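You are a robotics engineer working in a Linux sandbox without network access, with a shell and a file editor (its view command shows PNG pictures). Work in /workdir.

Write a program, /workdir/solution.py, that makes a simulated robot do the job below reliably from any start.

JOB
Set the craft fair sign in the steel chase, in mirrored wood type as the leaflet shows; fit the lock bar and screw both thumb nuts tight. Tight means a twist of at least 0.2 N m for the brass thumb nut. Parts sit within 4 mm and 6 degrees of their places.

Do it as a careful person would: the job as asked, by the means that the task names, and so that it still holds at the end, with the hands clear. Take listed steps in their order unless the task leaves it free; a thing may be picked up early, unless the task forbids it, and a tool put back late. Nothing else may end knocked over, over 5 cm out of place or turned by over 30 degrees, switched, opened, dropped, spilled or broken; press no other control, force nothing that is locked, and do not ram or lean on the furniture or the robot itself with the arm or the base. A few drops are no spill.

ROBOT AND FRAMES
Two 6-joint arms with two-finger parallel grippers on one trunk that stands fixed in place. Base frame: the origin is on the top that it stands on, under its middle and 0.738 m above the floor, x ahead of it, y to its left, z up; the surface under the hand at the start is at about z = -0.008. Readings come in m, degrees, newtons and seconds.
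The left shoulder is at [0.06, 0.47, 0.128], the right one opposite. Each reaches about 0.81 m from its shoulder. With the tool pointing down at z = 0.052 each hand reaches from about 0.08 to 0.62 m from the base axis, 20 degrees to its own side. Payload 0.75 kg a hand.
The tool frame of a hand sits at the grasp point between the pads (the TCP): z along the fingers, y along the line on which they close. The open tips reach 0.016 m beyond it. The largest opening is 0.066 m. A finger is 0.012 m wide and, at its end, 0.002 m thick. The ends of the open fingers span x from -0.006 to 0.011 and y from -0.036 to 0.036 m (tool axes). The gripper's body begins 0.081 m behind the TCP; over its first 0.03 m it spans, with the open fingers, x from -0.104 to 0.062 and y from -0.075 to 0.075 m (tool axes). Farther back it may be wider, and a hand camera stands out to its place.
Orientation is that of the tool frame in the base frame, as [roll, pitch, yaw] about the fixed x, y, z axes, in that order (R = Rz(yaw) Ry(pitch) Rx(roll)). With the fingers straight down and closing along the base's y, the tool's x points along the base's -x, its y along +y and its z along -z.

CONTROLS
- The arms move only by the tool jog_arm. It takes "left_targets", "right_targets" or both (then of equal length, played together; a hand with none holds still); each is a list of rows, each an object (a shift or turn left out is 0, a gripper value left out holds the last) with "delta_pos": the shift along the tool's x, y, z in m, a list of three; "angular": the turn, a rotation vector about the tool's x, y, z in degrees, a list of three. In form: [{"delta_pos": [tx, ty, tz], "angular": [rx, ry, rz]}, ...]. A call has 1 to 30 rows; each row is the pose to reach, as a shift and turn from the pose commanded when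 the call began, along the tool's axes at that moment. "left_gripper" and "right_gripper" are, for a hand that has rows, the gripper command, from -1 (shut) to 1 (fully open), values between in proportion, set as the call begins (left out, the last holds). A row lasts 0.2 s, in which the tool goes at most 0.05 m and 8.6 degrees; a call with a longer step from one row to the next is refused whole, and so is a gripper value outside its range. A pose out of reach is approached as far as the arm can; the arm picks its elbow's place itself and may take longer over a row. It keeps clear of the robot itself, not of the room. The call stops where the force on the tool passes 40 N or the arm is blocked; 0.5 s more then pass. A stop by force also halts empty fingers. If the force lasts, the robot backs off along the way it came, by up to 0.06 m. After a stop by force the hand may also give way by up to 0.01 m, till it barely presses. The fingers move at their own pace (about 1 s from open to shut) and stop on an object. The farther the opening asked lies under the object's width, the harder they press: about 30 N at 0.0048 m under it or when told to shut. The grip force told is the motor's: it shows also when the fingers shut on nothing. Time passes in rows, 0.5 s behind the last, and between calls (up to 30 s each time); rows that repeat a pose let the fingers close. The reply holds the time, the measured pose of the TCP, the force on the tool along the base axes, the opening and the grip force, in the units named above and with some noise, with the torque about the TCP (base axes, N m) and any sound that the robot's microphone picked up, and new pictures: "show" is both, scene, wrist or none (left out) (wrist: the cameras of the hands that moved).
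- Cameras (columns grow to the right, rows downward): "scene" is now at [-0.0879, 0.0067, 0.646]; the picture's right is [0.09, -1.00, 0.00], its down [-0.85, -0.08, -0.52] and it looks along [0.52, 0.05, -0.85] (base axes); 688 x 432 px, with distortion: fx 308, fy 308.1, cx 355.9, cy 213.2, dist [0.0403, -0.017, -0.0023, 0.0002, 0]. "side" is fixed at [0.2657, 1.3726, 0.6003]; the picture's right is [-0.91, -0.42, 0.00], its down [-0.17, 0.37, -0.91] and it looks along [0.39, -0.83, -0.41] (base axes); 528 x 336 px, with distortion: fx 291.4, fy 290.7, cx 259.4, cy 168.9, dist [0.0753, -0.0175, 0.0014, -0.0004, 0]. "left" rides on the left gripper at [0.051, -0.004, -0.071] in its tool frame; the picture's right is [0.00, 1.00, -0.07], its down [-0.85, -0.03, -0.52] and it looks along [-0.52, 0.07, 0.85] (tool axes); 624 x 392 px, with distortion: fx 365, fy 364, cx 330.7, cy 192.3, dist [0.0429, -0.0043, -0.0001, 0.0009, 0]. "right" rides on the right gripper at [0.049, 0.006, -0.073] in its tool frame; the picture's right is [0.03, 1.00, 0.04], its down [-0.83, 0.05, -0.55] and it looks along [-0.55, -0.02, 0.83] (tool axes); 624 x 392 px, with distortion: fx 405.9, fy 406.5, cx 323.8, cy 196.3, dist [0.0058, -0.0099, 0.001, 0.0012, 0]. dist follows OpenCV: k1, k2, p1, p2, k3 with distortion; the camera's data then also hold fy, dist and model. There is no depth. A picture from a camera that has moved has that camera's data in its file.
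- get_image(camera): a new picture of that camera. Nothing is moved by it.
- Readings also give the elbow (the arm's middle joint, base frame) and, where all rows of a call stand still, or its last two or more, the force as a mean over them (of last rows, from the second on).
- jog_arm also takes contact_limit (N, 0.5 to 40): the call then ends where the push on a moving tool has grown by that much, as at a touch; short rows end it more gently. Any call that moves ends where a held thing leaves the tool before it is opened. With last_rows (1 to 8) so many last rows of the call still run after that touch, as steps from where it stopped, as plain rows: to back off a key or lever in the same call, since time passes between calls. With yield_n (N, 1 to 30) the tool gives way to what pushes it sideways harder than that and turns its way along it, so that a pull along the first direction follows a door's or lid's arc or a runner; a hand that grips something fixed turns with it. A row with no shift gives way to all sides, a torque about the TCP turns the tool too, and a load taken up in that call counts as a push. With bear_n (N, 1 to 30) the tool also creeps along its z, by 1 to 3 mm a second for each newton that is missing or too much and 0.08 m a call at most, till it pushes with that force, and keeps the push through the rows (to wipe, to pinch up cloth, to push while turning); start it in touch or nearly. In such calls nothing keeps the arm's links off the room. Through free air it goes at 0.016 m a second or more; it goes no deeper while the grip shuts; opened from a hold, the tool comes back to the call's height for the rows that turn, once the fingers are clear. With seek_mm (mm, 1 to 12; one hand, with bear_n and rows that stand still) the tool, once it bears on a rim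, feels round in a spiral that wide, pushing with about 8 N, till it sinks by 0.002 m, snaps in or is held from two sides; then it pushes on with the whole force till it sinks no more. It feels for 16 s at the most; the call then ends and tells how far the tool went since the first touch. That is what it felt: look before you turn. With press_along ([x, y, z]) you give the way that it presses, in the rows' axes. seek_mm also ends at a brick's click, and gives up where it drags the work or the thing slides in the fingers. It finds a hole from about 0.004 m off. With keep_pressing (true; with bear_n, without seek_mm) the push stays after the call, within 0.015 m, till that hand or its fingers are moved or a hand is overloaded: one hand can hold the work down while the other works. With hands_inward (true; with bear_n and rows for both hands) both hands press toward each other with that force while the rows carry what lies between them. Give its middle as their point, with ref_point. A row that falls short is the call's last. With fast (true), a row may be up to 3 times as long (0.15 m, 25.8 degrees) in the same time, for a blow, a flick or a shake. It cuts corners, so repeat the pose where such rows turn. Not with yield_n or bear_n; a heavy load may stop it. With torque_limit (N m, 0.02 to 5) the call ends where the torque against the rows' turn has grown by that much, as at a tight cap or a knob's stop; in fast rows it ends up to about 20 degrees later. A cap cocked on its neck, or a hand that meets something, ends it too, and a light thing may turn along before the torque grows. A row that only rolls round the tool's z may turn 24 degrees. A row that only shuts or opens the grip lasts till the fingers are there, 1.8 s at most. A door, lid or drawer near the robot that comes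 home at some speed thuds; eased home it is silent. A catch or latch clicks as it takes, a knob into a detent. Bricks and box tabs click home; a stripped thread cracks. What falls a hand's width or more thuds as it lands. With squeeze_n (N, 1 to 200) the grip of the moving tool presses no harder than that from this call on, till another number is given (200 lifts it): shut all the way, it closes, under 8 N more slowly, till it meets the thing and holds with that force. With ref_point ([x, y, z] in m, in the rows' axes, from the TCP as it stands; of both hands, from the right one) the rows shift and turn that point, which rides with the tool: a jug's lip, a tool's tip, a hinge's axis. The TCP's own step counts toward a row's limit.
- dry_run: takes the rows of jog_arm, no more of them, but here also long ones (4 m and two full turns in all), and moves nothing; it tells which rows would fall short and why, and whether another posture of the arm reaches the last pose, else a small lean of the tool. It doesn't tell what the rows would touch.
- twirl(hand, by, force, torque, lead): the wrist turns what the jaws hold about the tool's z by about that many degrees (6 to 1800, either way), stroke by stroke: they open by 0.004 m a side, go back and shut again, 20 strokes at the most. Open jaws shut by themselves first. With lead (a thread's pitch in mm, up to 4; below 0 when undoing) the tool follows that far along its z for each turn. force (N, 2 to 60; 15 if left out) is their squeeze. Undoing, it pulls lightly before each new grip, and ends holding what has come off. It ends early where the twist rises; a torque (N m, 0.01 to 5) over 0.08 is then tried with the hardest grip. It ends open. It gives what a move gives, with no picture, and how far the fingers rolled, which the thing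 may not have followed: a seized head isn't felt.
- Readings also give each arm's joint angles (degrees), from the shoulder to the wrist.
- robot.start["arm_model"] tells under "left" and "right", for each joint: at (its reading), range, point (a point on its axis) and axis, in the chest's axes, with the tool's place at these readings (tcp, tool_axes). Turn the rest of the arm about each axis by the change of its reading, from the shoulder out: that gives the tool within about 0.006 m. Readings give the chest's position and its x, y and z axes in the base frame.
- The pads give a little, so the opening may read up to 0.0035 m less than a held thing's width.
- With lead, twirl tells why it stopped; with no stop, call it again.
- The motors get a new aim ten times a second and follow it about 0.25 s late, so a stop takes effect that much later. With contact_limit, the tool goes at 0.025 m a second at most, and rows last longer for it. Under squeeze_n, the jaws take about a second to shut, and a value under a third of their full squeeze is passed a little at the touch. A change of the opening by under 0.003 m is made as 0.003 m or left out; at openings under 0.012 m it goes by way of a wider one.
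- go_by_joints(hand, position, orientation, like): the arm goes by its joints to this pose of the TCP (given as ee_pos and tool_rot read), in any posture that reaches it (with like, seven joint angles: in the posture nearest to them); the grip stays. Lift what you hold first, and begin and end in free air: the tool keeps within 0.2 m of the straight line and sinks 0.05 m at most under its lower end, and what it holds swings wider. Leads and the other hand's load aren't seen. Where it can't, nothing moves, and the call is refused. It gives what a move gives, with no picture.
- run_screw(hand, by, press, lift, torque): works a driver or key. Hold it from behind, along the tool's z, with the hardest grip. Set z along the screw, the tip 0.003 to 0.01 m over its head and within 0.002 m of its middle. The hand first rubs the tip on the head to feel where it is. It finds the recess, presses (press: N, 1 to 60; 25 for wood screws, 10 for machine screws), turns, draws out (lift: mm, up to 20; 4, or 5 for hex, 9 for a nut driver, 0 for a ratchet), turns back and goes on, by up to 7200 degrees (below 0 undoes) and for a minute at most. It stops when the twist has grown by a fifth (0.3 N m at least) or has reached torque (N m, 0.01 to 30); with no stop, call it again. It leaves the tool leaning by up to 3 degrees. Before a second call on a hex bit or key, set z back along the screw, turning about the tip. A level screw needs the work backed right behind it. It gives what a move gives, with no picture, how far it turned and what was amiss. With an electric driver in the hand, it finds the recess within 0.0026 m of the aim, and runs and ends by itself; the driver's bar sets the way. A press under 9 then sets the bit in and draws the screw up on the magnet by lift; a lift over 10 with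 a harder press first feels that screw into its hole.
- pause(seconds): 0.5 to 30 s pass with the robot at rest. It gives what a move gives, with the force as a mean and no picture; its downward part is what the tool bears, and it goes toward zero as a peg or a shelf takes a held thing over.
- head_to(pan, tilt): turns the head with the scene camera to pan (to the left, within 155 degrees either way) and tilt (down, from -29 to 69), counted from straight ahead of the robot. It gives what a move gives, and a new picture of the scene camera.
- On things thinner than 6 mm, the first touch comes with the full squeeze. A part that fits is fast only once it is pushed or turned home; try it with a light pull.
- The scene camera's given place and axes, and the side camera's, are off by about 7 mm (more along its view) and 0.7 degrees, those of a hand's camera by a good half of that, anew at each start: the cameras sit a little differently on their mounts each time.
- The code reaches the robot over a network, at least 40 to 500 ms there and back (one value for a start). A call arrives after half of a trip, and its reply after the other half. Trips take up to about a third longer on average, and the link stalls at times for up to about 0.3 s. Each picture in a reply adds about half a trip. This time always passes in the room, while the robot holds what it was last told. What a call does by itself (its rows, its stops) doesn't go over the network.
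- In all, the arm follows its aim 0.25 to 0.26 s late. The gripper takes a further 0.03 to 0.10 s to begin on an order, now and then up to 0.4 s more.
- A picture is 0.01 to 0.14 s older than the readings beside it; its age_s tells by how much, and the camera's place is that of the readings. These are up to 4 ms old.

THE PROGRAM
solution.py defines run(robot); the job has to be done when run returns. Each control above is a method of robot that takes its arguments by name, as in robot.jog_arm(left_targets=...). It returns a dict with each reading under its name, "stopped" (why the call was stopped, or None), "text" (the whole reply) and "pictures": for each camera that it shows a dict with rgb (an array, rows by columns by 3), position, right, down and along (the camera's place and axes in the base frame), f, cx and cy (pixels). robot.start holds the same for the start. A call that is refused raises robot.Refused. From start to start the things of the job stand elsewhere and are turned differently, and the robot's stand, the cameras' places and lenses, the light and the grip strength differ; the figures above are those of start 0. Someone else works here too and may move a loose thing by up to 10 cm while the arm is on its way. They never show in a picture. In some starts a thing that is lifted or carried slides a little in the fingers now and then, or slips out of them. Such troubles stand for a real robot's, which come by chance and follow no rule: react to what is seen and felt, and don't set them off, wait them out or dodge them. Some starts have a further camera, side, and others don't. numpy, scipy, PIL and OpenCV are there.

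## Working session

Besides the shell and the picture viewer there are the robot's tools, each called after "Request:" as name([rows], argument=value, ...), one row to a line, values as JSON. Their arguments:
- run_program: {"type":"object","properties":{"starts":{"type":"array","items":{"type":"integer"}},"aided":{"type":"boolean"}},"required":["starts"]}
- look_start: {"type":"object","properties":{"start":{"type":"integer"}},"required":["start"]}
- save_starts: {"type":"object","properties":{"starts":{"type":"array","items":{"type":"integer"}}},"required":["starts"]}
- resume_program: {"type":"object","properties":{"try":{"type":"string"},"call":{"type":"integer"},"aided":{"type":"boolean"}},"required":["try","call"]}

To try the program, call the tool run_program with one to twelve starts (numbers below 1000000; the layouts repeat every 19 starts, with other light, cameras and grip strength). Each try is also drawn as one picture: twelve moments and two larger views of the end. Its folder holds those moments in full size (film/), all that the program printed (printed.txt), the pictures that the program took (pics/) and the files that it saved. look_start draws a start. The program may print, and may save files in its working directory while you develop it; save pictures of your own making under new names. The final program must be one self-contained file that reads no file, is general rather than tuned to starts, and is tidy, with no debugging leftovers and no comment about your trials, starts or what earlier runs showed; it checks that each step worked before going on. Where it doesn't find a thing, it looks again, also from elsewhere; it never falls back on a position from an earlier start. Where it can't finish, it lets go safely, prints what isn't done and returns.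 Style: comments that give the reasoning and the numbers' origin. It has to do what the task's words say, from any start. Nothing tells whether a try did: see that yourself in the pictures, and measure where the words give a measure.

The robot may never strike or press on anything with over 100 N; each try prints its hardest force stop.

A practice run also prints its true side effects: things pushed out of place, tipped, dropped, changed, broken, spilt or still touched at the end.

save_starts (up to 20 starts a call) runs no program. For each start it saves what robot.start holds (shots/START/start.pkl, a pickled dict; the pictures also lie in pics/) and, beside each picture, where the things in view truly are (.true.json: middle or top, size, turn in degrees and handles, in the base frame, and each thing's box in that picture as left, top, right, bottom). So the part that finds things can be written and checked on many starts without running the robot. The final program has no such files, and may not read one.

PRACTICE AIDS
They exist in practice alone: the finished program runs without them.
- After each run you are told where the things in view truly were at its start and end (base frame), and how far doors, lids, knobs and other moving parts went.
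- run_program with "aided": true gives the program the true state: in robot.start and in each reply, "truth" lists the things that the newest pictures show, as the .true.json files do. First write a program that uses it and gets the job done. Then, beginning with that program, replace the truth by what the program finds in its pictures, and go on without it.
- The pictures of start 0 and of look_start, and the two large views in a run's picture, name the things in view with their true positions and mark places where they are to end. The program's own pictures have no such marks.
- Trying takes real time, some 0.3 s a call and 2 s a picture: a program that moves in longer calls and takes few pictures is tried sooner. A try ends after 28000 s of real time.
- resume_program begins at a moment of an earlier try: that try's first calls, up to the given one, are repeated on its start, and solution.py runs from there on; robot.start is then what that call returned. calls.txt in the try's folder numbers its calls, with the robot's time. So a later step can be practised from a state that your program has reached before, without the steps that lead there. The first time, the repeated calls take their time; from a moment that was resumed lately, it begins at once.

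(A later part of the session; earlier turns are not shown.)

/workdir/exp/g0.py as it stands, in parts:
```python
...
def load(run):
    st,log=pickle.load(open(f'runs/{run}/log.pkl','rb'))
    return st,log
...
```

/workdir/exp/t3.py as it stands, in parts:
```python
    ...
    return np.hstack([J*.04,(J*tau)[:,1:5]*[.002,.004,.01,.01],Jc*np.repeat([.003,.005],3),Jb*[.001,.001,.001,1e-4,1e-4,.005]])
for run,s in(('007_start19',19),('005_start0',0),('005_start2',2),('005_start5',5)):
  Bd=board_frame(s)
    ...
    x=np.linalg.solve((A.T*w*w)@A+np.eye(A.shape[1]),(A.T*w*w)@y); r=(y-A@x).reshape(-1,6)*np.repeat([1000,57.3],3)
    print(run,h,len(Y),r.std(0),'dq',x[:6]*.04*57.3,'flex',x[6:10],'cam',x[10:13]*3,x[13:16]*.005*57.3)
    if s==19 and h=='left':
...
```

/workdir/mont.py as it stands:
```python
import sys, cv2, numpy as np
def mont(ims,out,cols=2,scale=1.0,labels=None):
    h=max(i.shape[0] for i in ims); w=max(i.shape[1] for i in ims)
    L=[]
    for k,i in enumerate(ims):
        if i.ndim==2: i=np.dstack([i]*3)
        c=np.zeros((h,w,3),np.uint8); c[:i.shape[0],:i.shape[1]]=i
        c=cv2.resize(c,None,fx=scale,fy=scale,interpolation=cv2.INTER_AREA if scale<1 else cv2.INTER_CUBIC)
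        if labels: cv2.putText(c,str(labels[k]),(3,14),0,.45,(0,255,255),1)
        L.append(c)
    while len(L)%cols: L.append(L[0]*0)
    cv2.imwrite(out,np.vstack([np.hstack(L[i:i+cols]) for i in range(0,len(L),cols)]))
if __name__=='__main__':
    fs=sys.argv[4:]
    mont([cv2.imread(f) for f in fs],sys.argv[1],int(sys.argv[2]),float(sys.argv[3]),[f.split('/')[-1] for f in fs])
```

View /workdir/start0/pics/000_scene.png

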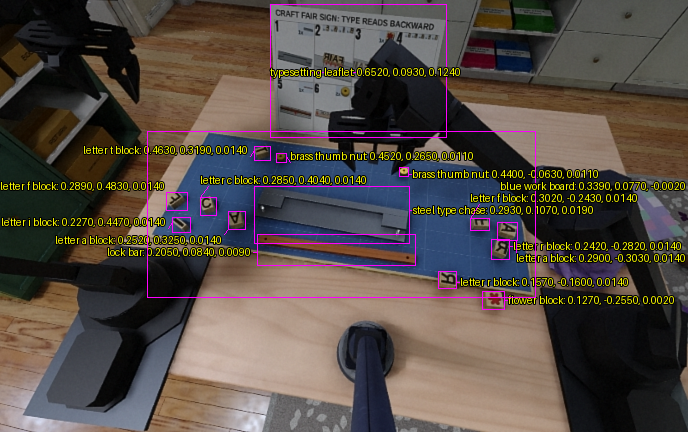

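View /workdir/start0/pics/000_right.png

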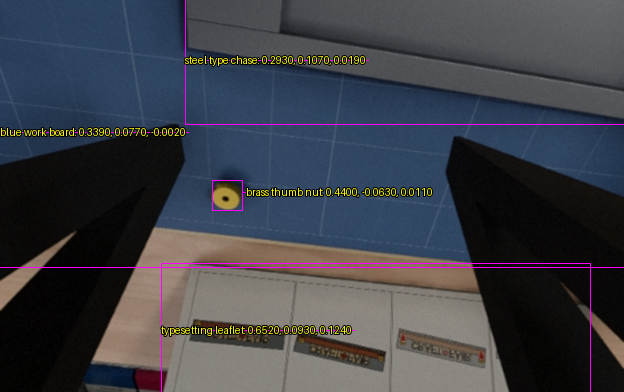

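```bash
cd /workdir && python3 lay.py | cut -c1-260 | head -40; python3 -c "
import pickle
st,log=pickle.load(open('runs/008_start12/log.pkl','rb'))
for t in st['truth'][:20]: print(t)
print(log[5]['r']['text'])
"; ls v | head -50
```

```text
0 n=16 stee [0.293, 0.107, 0.019] [0.359, 0.079, 0.031] -95.0 [0.004, 0.034]| fl [0.031, 0.034, 0.022] lock [0.205, 0.084, 0.009] [0.356, 0.021, 0.011] 88.0 [0.004, 0.015]| 
{'name': 'purple t-shirt', 'centre': [0.318, -0.481, 0.023], 'corners': [[0.363, -0.598, 0.003], [0.428, -0.504, -0.005], [0.243, -0.387, 0.003], [0.21, -0.48, 0.002]], 'top_z': 0.107, 'own_corners': [[0.23, -0.489, -0.008], [0.305, -0.476, -0.008], [0.363, -0
1 n=15 stee [0.307, 0.083, 0.018] [0.355, 0.078, 0.031] -91.0 [0.003, 0.033]| fl [0.031, 0.033, 0.022] lock [0.21, 0.091, 0.008] [0.351, 0.02, 0.011] 92.0 [0.003, 0.014]| 
2 n=16 stee [0.316, 0.048, 0.027] [0.366, 0.08, 0.031] -86.0 [0.011, 0.043]| 
     TILT letter i block 32 [0.175, 0.337, 0.017] [0.013, 0.034, 0.022] [-0.001, 0.036] fl [0.031, 0.034, 0.022] lock [0.22, 0.055, 0.017] [0.362, 0.021, 0.011] -91.0 [0.011, 0.023]| 
{'name': 'purple t-shirt', 'centre': [0.308, -0.468, 0.031], 'corners': [[0.354, -0.584, 0.011], [0.419, -0.49, 0.002], [0.233, -0.373, 0.01], [0.201, -0.466, 0.01]], 'top_z': 0.114, 'own_corners': [[0.221, -0.476, 0.0], [0.295, -0.462, 0.0], [0.354, -0.567, -
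3 n=16 stee [0.295, 0.097, 0.026] [0.364, 0.08, 0.031] -90.0 [0.01, 0.042]| fl [0.031, 0.034, 0.022] lock [0.2, 0.038, 0.016] [0.36, 0.021, 0.011] 90.0 [0.01, 0.022]| 
4 n=16 stee [0.317, 0.069, 0.018] [0.365, 0.08, 0.031] -91.0 [0.003, 0.034]| fl [0.031, 0.034, 0.022] lock [0.218, -0.019, 0.008] [0.361, 0.021, 0.011] -91.0 [0.003, 0.014]| 
{'name': 'purple t-shirt', 'centre': [0.324, -0.474, 0.031], 'corners': [[0.366, -0.592, 0.011], [0.433, -0.5, 0.002], [0.252, -0.378, 0.011], [0.217, -0.469, 0.01]], 'top_z': 0.114, 'own_corners': [[0.236, -0.479, 0.0], [0.311, -0.469, 0.0], [0.366, -0.575, 0
5 n=15 stee [0.323, 0.083, 0.027] [0.38, 0.083, 0.033] 86.0 [0.011, 0.043]| fl [0.033, 0.036, 0.023] lock [0.246, 0.106, 0.017] [0.376, 0.022, 0.012] 88.0 [0.011, 0.022]| 
6 n=16 stee [0.329, 0.096, 0.027] [0.365, 0.08, 0.031] -93.0 [0.011, 0.042]| fl [0.031, 0.034, 0.022] 
     TILT letter r block 90 [0.163, -0.202, 0.012] [0.027, 0.034, 0.022] [-0.001, 0.026] lock [0.226, 0.097, 0.017] [0.361, 0.021, 0.011] 93.0 [0.011, 0.022]| 
7 n=16 stee [0.295, 0.036, 0.022] [0.369, 0.081, 0.032] -92.0 [0.006, 0.037]| fl [0.032, 0.035, 0.022] 
     TILT letter f block 30 [0.154, -0.06, 0.011] [0.021, 0.035, 0.022] [-0.007, 0.03] lock [0.213, 0.041, 0.011] [0.366, 0.021, 0.012] 92.0 [0.006, 0.017]| 
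8 n=16 stee [0.327, 0.098, 0.024] [0.381, 0.083, 0.033] -80.0 [0.007, 0.04]| fl [0.033, 0.036, 0.023] lock [0.238, 0.082, 0.013] [0.377, 0.022, 0.012] 94.0 [0.007, 0.019]| 
9 n=16 stee [0.312, 0.051, 0.024] [0.362, 0.079, 0.031] -93.0 [0.009, 0.04]| fl [0.031, 0.034, 0.022] lock [0.222, 0.081, 0.014] [0.358, 0.021, 0.011] 94.0 [0.009, 0.02]| 
{'name': 'purple t-shirt', 'centre': [0.341, -0.406, 0.028], 'corners': [[0.388, -0.522, 0.007], [0.451, -0.427, -0.001], [0.265, -0.312, 0.007], [0.234, -0.406, 0.007]], 'top_z': 0.111, 'own_corners': [[0.254, -0.415, -0.004], [0.328, -0.401, -0.003], [0.387,
10 n=16 stee [0.324, 0.176, 0.024] [0.382, 0.084, 0.033] -94.0 [0.007, 0.04]| fl [0.033, 0.036, 0.023] 
     TILT flower block 43 [0.327, -0.284, 0.015] [0.033, 0.036, 0.023] [-0.006, 0.036] lock [0.175, 0.155, 0.006] [0.378, 0.022, 0.012] -90.0 [-0.005, 0.017]| 
     TILT lock bar 90 [0.175, 0.155, 0.006] [0.378, 0.022, 0.012] [-0.005, 0.017] 
{'name': 'purple t-shirt', 'centre': [0.282, -0.527, 0.028], 'corners': [[0.316, -0.648, 0.008], [0.389, -0.561, -0.001], [0.217, -0.426, 0.007], [0.175, -0.515, 0.007]], 'top_z': 0.111, 'own_corners': [[0.194, -0.526, -0.003], [0.269, -0.521, -0.003], [0.317,
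11 n=16 stee [0.328, 0.039, 0.023] [0.369, 0.081, 0.032] -96.0 [0.007, 0.039]| fl [0.032, 0.035, 0.022] lock [0.249, 0.029, 0.013] [0.365, 0.021, 0.012] 83.0 [0.007, 0.019]| 
{'name': 'purple t-shirt', 'centre': [0.308, -0.513, 0.03], 'corners': [[0.351, -0.631, 0.01], [0.418, -0.538, 0.002], [0.235, -0.417, 0.01], [0.201, -0.509, 0.009]], 'top_z': 0.114, 'own_corners': [[0.221, -0.519, -0.001], [0.295, -0.508, -0.001], [0.351, -0.
12 n=16 stee [0.321, 0.029, 0.025] [0.363, 0.079, 0.031] -93.0 [0.01, 0.041]| 
     TILT letter a block 90 [0.146, -0.143, 0.012] [0.028, 0.034, 0.022] [-0.002, 0.026] fl [0.031, 0.034, 0.022] lock [0.232, 0.047, 0.015] [0.359, 0.021, 0.011] 94.0 [0.01, 0.021]| 
13 n=16 stee [0.286, 0.115, 0.025] [0.377, 0.082, 0.032] -91.0 [0.009, 0.041]| fl [0.032, 0.035, 0.023] lock [0.211, 0.094, 0.015] [0.373, 0.022, 0.012] 91.0 [0.009, 0.021]| 
{'name': 'purple t-shirt', 'centre': [0.34, -0.361, 0.03], 'corners': [[0.39, -0.476, 0.01], [0.451, -0.379, 0.002], [0.261, -0.27, 0.01], [0.232, -0.364, 0.009]], 'top_z': 0.114, 'own_corners': [[0.253, -0.372, -0.001], [0.326, -0.356, -0.001], [0.389, -0.459
14 n=16 stee [0.32, 0.204, 0.026] [0.375, 0.082, 0.032] -85.0 [0.01, 0.042]| fl [0.032, 0.035, 0.023] lock [0.227, 0.192, 0.016] [0.371, 0.022, 0.012] 88.0 [0.01, 0.022]| 
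{'name': 'purple t-shirt', 'centre': [0.352, -0.365, 0.031], 'corners': [[0.401, -0.48, 0.011], [0.463, -0.384, 0.002], [0.275, -0.272, 0.01], [0.245, -0.366, 0.01]], 'top_z': 0.114, 'own_corners': [[0.265, -0.375, 0.0], [0.339, -0.36, 0.0], [0.4, -0.463, 0.0]
15 n=16 stee [0.327, 0.199, 0.026] [0.366, 0.08, 0.031] -89.0 [0.011, 0.042]| 
     TILT letter i block 29 [0.183, 0.595, 0.016] [0.013, 0.034, 0.022] [-0.002, 0.035] fl [0.031, 0.034, 0.022] 
     TILT letter r block 90 [0.283, -0.256, 0.012] [0.027, 0.034, 0.022] [-0.001, 0.025] lock [0.236, 0.198, 0.016] [0.362, 0.021, 0.011] 92.0 [0.011, 0.022]| 
{'name': 'purple t-shirt', 'centre': [0.31, -0.419, 0.032], 'corners': [[0.353, -0.536, 0.012], [0.42, -0.443, 0.004], [0.237, -0.323, 0.012], [0.203, -0.415, 0.011]], 'top_z': 0.116, 'own_corners': [[0.222, -0.425, 0.001], [0.297, -0.413, 0.001], [0.353, -0.5
16 n=16 stee [0.322, 0.145, 0.027] [0.355, 0.078, 0.031] -95.0 [0.012, 0.042]| fl [0.031, 0.033, 0.022] 
     TILT letter r block 90 [0.154, -0.065, 0.013] [0.026, 0.033, 0.022] [0.0, 0.026] lock [0.231, 0.136, 0.017] [0.351, 0.02, 0.011] 85.0 [0.012, 0.023]| 
17 n=16 stee [0.354, 0.076, 0.019] [0.382, 0.083, 0.033] -92.0 [0.003, 0.036]| fl [0.033, 0.036, 0.023] lock [0.233, 0.077, 0.009] [0.378, 0.022, 0.012] 90.0 [0.003, 0.015]| 
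18 n=16 stee [0.32, 0.082, 0.024] [0.383, 0.084, 0.033] -87.0 [0.007, 0.04]| fl [0.033, 0.036, 0.023] lock [0.234, 0.067, 0.013] [0.379, 0.022, 0.012] 96.0 [0.007, 0.019]| 
{'name': 'purple t-shirt', 'centre': [0.282, -0.485, 0.024], 'corners': [[0.323, -0.603, 0.004], [0.391, -0.512, -0.005], [0.211, -0.387, 0.003], [0.175, -0.479, 0.003]], 'top_z': 0.107, 'own_corners': [[0.194, -0.489, -0.007], [0.269, -0.479, -0.007], [0.323,
19 n=16 stee [0.293, 0.107, 0.019] [0.359, 0.079, 0.031] -95.0 [0.004, 0.034]| fl [0.031, 0.034, 0.022] lock [0.205, 0.084, 0.009] [0.356, 0.021, 0.011] 88.0 [0.004, 0.015]| 
{'letter c block', 'letter a block', 'purple t-shirt', 'blue work board', 'brass thumb nut', 'letter r block', 'typesetting leaflet', 'lock bar', 'letter t block', 'steel type chase', 'flower block', 'letter f block', 'letter i block'}
{'name': 'steel type chase', 'centre': [0.321, 0.029, 0.025], 'size': [0.363, 0.079, 0.031], 'yaw': -93.0, 'tilt': 0, 'foot_top_z': [0.01, 0.041]}
{'name': 'letter r block', 'centre': [0.384, -0.285, 0.021], 'size': [0.026, 0.034, 0.022], 'yaw': 126.0, 'tilt': 0, 'foot_top_z': [0.01, 0.032]}
{'name': 'letter a block', 'centre': [0.146, -0.143, 0.012], 'size': [0.028, 0.034, 0.022], 'yaw': 59.0, 'tilt': 90, 'foot_top_z': [-0.002, 0.026]}
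{'name': 'letter f block', 'centre': [0.363, 0.422, 0.021], 'size': [0.021, 0.034, 0.022], 'yaw': -171.0, 'tilt': 0, 'foot_top_z': [0.01, 0.032]}
{'name': 'flower block', 'centre': [0.324, -0.239, 0.021], 'size': [0.031, 0.034, 0.022], 'yaw': 5.0, 'tilt': 0, 'foot_top_z': [0.01, 0.032]}
{'name': 'letter t block', 'centre': [0.195, 0.321, 0.021], 'size': [0.023, 0.034, 0.022], 'yaw': 133.0, 'tilt': 0, 'foot_top_z': [0.01, 0.032]}
{'name': 'letter f block', 'centre': [0.236, -0.276, 0.021], 'size': [0.021, 0.034, 0.022], 'yaw': -111.0, 'tilt': 0, 'foot_top_z': [0.01, 0.032]}
{'name': 'letter a block', 'centre': [0.156, 0.257, 0.009], 'size': [0.028, 0.034, 0.022], 'yaw': -70.0, 'tilt': 0, 'foot_top_z': [-0.002, 0.02]}
{'name': 'letter r block', 'centre': [0.215, -0.319, 0.021], 'size': [0.026, 0.034, 0.022], 'yaw': 145.0, 'tilt': 0, 'foot_top_z': [0.01, 0.032]}
{'name': 'letter c block', 'centre': [0.299, 0.297, 0.021], 'size': [0.025, 0.034, 0.022], 'yaw': 175.0, 'tilt': 0, 'foot_top_z': [0.01, 0.032]}
{'name': 'lock bar', 'centre': [0.232, 0.047, 0.015], 'size': [0.359, 0.021, 0.011], 'yaw': 94.0, 'tilt': 0, 'foot_top_z': [0.01, 0.021]}
{'name': 'brass thumb nut', 'centre': [0.467, -0.058, 0.017], 'size': [0.024, 0.023, 0.015], 'yaw': 144.0, 'tilt': 0, 'foot_top_z': [0.01, 0.025]}
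{'name': 'brass thumb nut', 'centre': [0.452, 0.07, 0.017], 'size': [0.024, 0.023, 0.015], 'yaw': 51.0, 'tilt': 0, 'foot_top_z': [0.01, 0.025]}
{'name': 'blue work board', 'centre': [0.353, 0.05, 0.004], 'size': [0.86, 0.34, 0.012], 'yaw': -92.0, 'tilt': 0, 'foot_top_z': [-0.002, 0.01]}
{'name': 'typesetting leaflet', 'centre': [0.648, 0.042, 0.13], 'size': [0.42, 0.193, 0.265], 'yaw': -91.0, 'tilt': 0, 'foot_top_z': [-0.002, 0.263]}
{'name': 'purple t-shirt', 'centre': [0.308, -0.513, 0.03], 'corners': [[0.351, -0.631, 0.01], [0.418, -0.538, 0.002], [0.235, -0.417, 0.01], [0.201, -0.509, 0.009]], 'top_z': 0.114, 'own_corners': [[0.221, -0.519, -0.001], [0.295, -0.508, -0.001], [0.351, -0.614, -0.001], [0.251, -0.437, -0.001]], 'lies_open': 0.21, 'neck': [0.395, -0.542, 0.0]}
time: 21.9
left_ee_pos: [0.306, 0.498, 0.1879]
left_tool_rot: [-179.9, -11.0, -179.7]
left_ft_force: [-6.1, -0.9, -3.4]
left_moment: [0.02, -0.16, 0.01]
left_width: 0.066
left_grasp_force: 0.0
left_joint angles: [-5.7, -13.1, 0.0, 112.7, -1.0, 91.4, -5.4]
left_elbow: [0.0499, 0.4691, 0.4338]
right_ee_pos: [0.3, -0.399, 0.2461]
right_tool_rot: [-179.8, -1.2, -180.0]
right_ft_force: [5.6, 1.7, 3.7]
right_moment: [-0.02, 0.25, 0.02]
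right_width: 0.066
right_grasp_force: 0.0
right_joint angles: [16.3, -19.7, 0.0, 106.8, 0.2, 94.1, 16.3]
right_elbow: [0.0169, -0.4829, 0.4309]
left joints allow a turn about the tool's z of: [170.0, -180.0]
chest position: [-0.0002, -0.0001, 0.128]
chest axes: [[1.0, 0.0, 0.0], [0.0, 1.0, 0.0], [0.0, 0.0, 1.0]]
a.png
all5.pkl
b.png
cache_005_start0.pkl
cache_005_start2.pkl
cache_005_start5.pkl
cache_007_start19.pkl
cache_008_start10.pkl
cache_008_start12.pkl
cache_008_start15.pkl
cache_008_start16.pkl
cache_008_start6.pkl
cache_008_start7.pkl
glyph.pkl
lay.png
sc0.png
sc12.png
sc18.png
sc6.png
```

View /workdir/v/lay.png

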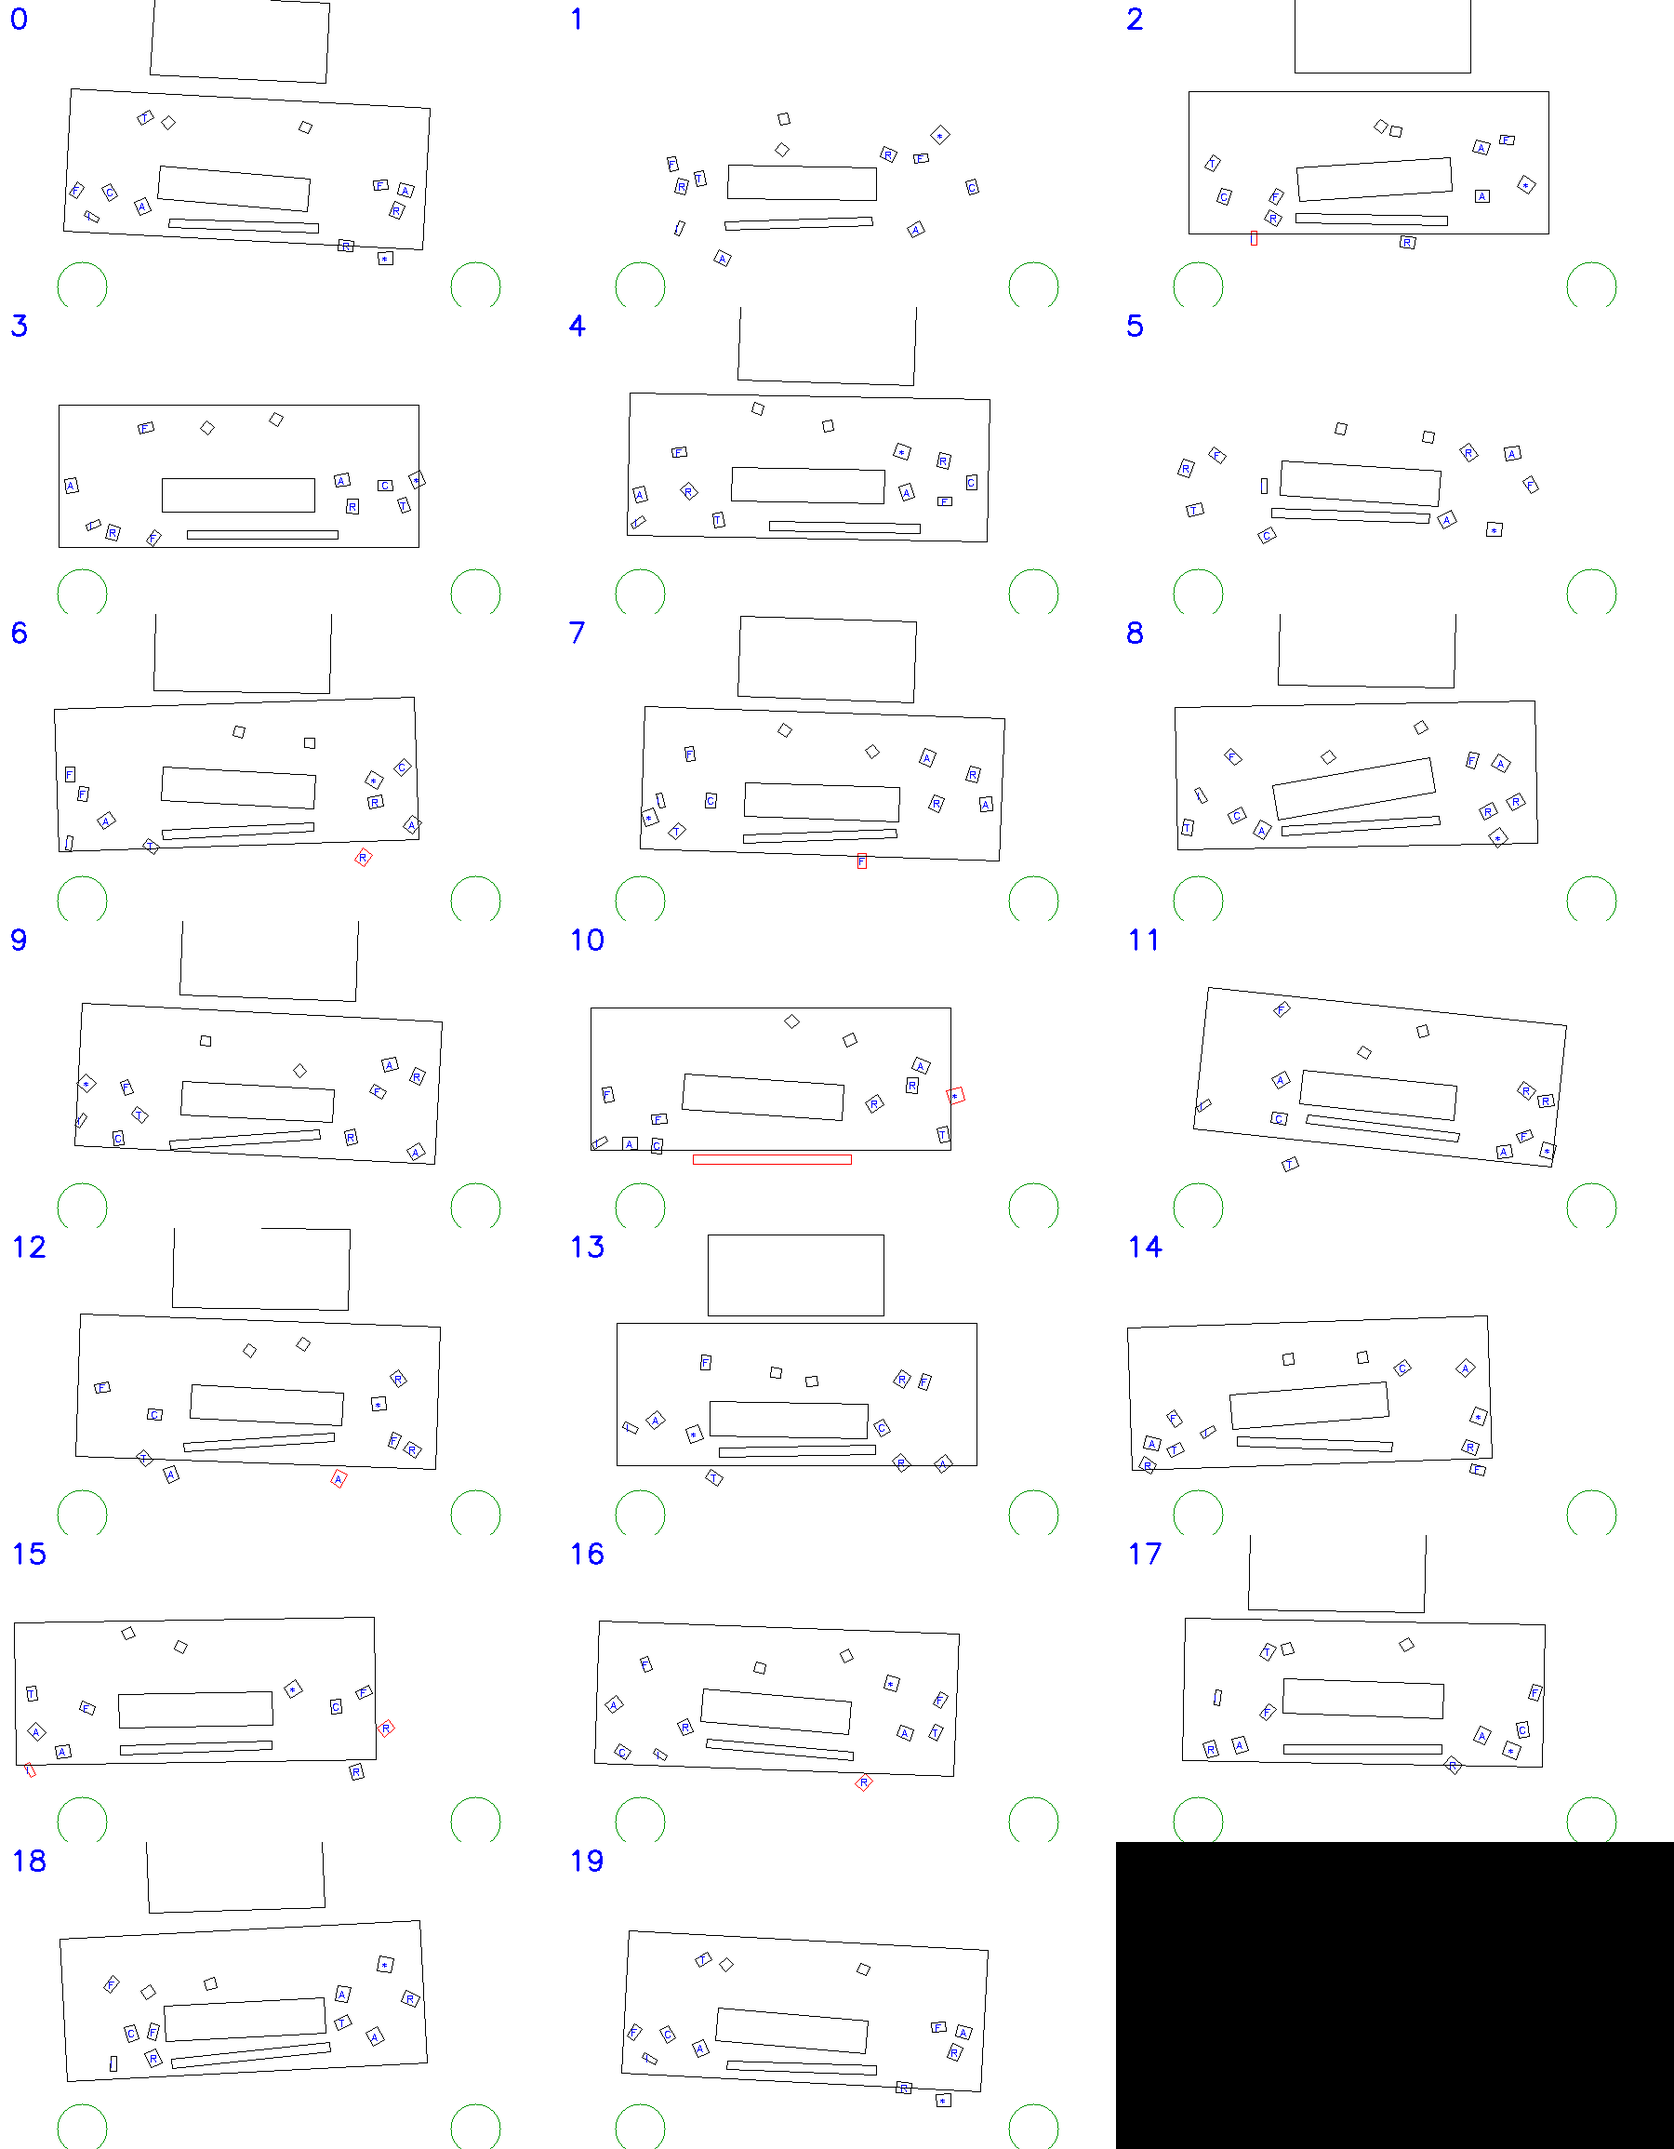

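```bash
cd /workdir && sed -i 's/^    if s==19 and h==.left.:/    if 0:/' exp/t3.py && sed -i "s/('005_start5',5)):/('005_start5',5),('008_start6',6),('008_start7',7),('008_start10',10),('008_start12',12),('008_start15',15),('008_start16',16)):/" exp/t3.py && sed -i "s/x\[13:16\]\*.005\*57.3)/x[13:16]*.005*57.3,'max',np.abs(np.array(Y)).max(0)*np.repeat([1000,57.3],3))/" exp/t3.py && python3 -W ignore -c "
exec(open('exp/t3.py').read().replace('exec(open(\'exp/g0.py\').read())','exec(open(\'exp/g0.py\').read());np.set_printoptions(precision=1)'))"
```

```text
007_start19 left 20 [0.2 0.2 0.3 0.1 0.1 0. ] dq [-0.2 -0.1  0.2 -0.   0.3  0.4] flex [ 0.   0.4 -0.6 -0.3] cam [3.9 1.6 0.7] [-0.4 -0.2 -0. ] max [5.6 7.  3.7 1.  0.7 0.8]
007_start19 right 11 [0.4 0.2 0.6 0.2 0.2 0.1] dq [ 1.9 -0.1  0.1 -3.2 -2.1 -1.7] flex [ 0.1 -0.7  0.1 -1. ] cam [-3.9  1.9  0.3] [ 0.3  0.3 -0. ] max [ 7.8 17.2  6.7  1.2  4.8  5.2]
005_start0 left 12 [0.3 0.2 0.5 0.1 0.1 0. ] dq [-0.3 -0.2  0.5 -0.1  0.7  0.4] flex [ 0.1 -0.3 -0.3  0.6] cam [-0.6 -0.4  0.8] [ 0.2  0.  -0. ] max [2.4 4.5 0.9 0.6 0.7 0.6]
005_start0 right 7 [0.6 0.6 0.9 0.2 0.1 0. ] dq [ 2.3 -0.1  0.2 -3.1 -2.1 -1.8] flex [ 0.2 -0.9  1.3 -1. ] cam [-5.3 -6.4  1.5] [-0.1  0.2  0. ] max [4.3 7.5 5.1 1.5 4.  4.1]
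005_start2 left 12 [0.5 0.3 0.7 0.1 0.1 0. ] dq [ 0.4 -0.5 -0.1  1.  -0.5  0.2] flex [ 0.3 -0.5  2.   0.5] cam [-2.4  7.3 -2. ] [-0.5  0.  -0.1] max [3.6 4.6 6.4 1.1 1.5 1.2]
005_start2 right 7 [0.3 0.2 0.7 0.  0.  0. ] dq [ 0.4 -0.2  0.2  0.7 -1.2 -0.8] flex [-0.1 -0.3  1.1 -0.4] cam [-1.3 -2.4  3.1] [0.1 0.3 0. ] max [3.2 4.4 4.3 1.7 0.8 0.8]
005_start5 left 12 [0.5 0.4 0.7 0.1 0.1 0.1] dq [ 0.4 -0.1 -0.6  1.7 -1.9  0.7] flex [-0.2  0.5  0.8  0.6] cam [-5.8  7.2 -0.8] [ 0.  -0.2 -0.1] max [8.4 4.4 3.5 2.8 2.7 1.8]
005_start5 right 7 [0.3 0.2 0.4 0.  0.1 0. ] dq [ 1.1  0.3 -0.3 -4.2 -0.3  2.3] flex [ 0.2  0.1 -0.3  0.8] cam [2.2 5.3 4.2] [ 0.5 -0.8 -0. ] max [3.8 5.4 8.1 4.5 4.8 1.9]
008_start6 left 9 [0.3 0.2 0.8 0.1 0.1 0.1] dq [ 0.9  0.5 -1.7 -3.   0.2 -0.9] flex [-0.3  1.8  0.1 -0.4] cam [ 2.5 -2.5  1.7] [-0.5 -0.8  0. ] max [5.2 7.1 4.1 3.4 3.4 2.2]
008_start6 right 6 [13.4  1.3  2.8  0.6  0.9  0.9] dq [ 3.4  9.7  5.8 -3.9 -7.7 -1.2] flex [ -5.9  -6.7  15.9 -16.2] cam [  6.8   5.2 -34.1] [-2.1  0.  -0.1] max [47.9  2.   6.7  2.7  4.4  5. ]
008_start7 left 9 [0.6 0.3 0.5 0.1 0.2 0. ] dq [ 0.1  0.1 -1.5 -2.7  2.9 -0.1] flex [ 0.1  2.2  1.3 -0. ] cam [-0.7  3.3  1.2] [-0.3  0.3 -0. ] max [11.  15.9  5.4  4.7  3.6  1.9]
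008_start7 right 6 [0.4 0.2 0.3 0.1 0.1 0. ] dq [ 1.1  0.5 -1.4 -3.3  0.7 -3.4] flex [-0.2  0.9  0.2 -0.1] cam [-0.7 -3.3  5.5] [-0.4 -0.1 -0. ] max [3.9 6.6 6.  3.3 2.8 4.5]
008_start10 left 9 [0.2 0.2 0.3 0.1 0.1 0. ] dq [ 0.4 -0.  -0.6 -1.3  0.3  0.1] flex [ 0.   0.8  1.  -0.1] cam [ 3.5 -2.7 -4. ] [-0.3  0.1  0. ] max [4.9 3.3 5.8 1.7 1.  0.7]
008_start10 right 6 [ 4.8 13.9  2.   0.8  1.5  0.2] dq [ 0.8 -1.9  0.7  2.1 -0.1  4.6] flex [ 0.8  1.5  4.5 -4.8] cam [7.5 9.2 8. ] [-0.3 -0.4 -0.2] max [11.3 56.  10.8  1.9  5.7  0.4]
008_start12 left 9 [13.1  2.9  2.1  0.7  0.4  0.2] dq [-1.  -3.5 -9.1 -0.3  1.6 -4.1] flex [ 1.8 10.2  7.2 -2.4] cam [-3.  -9.1 12.4] [-1.   1.6  0.2] max [48.  10.6  7.8  3.1  4.6  2.6]
008_start12 right 6 [0.4 0.2 0.6 0.1 0.2 0.1] dq [-0.7 -0.9  1.9  2.6 -2.1  0.5] flex [ 0.3 -1.5 -0.2 -0.2] cam [ 1.3 -1.5  5.3] [-0.   0.6  0. ] max [11.2  5.2  5.7  3.4  1.7  2.4]
008_start15 left 9 [0.6 0.3 0.4 0.1 0.1 0.1] dq [ 0.1  0.   0.1 -1.  -0.1  1.6] flex [-0.   0.2 -0.   0.3] cam [-2.7  4.5  3.4] [-0.2  0.  -0.1] max [5.3 8.1 7.2 1.5 0.7 1.7]
008_start15 right 6 [18.2 19.8 19.1 11.1  1.7  0.5] dq [ 0.8 13.5 21.  -3.9 -8.  -6.1] flex [ -8.3 -24.7  13.7 -19.5] cam [ -5.2 -17.1 -64.2] [-6.9 -1.  -0. ] max [67.2 78.6 48.8 32.7  4.8  1.7]
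008_start16 left 9 [2.7 3.4 3.2 3.2 2.6 1.7] dq [-8.   7.1 -1.   4.9  3.3 -1.4] flex [ -5.8   3.1 -23.8   1.9] cam [ 44.5 -25.7  -6.4] [-2.3 -8.5  0.1] max [80.4 33.1 19.5  9.8 27.6  5.2]
008_start16 right 6 [0.6 0.3 0.9 0.1 0.3 0.1] dq [ 0.2  0.3 -0.5 -1.6  1.4 -2.4] flex [-0.2  1.   0.4  0. ] cam [-1.9 -2.   4.3] [ 0.  -0.2 -0. ] max [3.6 7.6 9.1 2.8 1.1 3.2]
```

```bash
cd /workdir && df -h . | tail -1 && du -sh runs && head -5 runs/008_start12/calls.txt | cut -c1-300 && ls runs/008_start12 runs/008_start12/pics | head -24 && python3 -c "
import pickle,cv2,glob,numpy as np
st,log=pickle.load(open('runs/008_start12/log.pkl','rb'))
p=[l['r']['pictures'] for l in log if l['r'].get('pictures')]
print(len(p),[ (k,v) for k,v in p[0]['left'].items() if k!='rgb'])
for f in sorted(glob.glob('runs/008_start12/pics/*left.png'))[:3]: print(f,np.abs(cv2.imread(f)[...,::-1].astype(int)-p[0]['left']['rgb']).max())
"
```

```text
/dev/vda        252G  2.4G   79G   3% /
450M	runs
1 2.2 s go_by_joints
2 4.1 s go_by_joints
3 9.1 s jog_arm
4 12.8 s jog_arm
5 18.3 s jog_arm
runs/008_start12:
calls.txt
film
film.png
log.pkl
pics
printed.txt
solution.py

runs/008_start12/pics:
000_left.json
000_left.png
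000_right.json
000_right.png
000_scene.json
000_scene.png
000_side.json
000_side.png
005_left.json
005_left.png
008_left.json
008_left.png
009_left.json
009_left.png
21 [('position', array([0.3052, 0.4734, 0.255 ])), ('right', array([-0.1807, -0.9831, -0.028 ])), ('down', array([-0.7766,  0.1252,  0.6175])), ('along', array([-0.6035,  0.1332, -0.7861])), ('f', 378.2), ('cx', 306.3), ('cy', 196.7), ('fy', 379.3), ('dist', array([ 0.0639, -0.0293, -0.0018,  0.0003,  0.    ])), ('model', 'radial'), ('age_s', 0.022)]
runs/008_start12/pics/000_left.png 214
runs/008_start12/pics/005_left.png 0
runs/008_start12/pics/008_left.png 203
```

```bash
cd /workdir && python3 -W ignore -c "
exec(open('exp/g0.py').read())
st,log=load('008_start15')
ims=[np.clip(l['r']['pictures'][l['h']]['rgb'][::-1,::-1,::-1]*1.3,0,255).astype(np.uint8) for l in log if l['tag']=='survey']
mont(ims,'v/a.png',3,.8)
"
```

```text
(no output)
```

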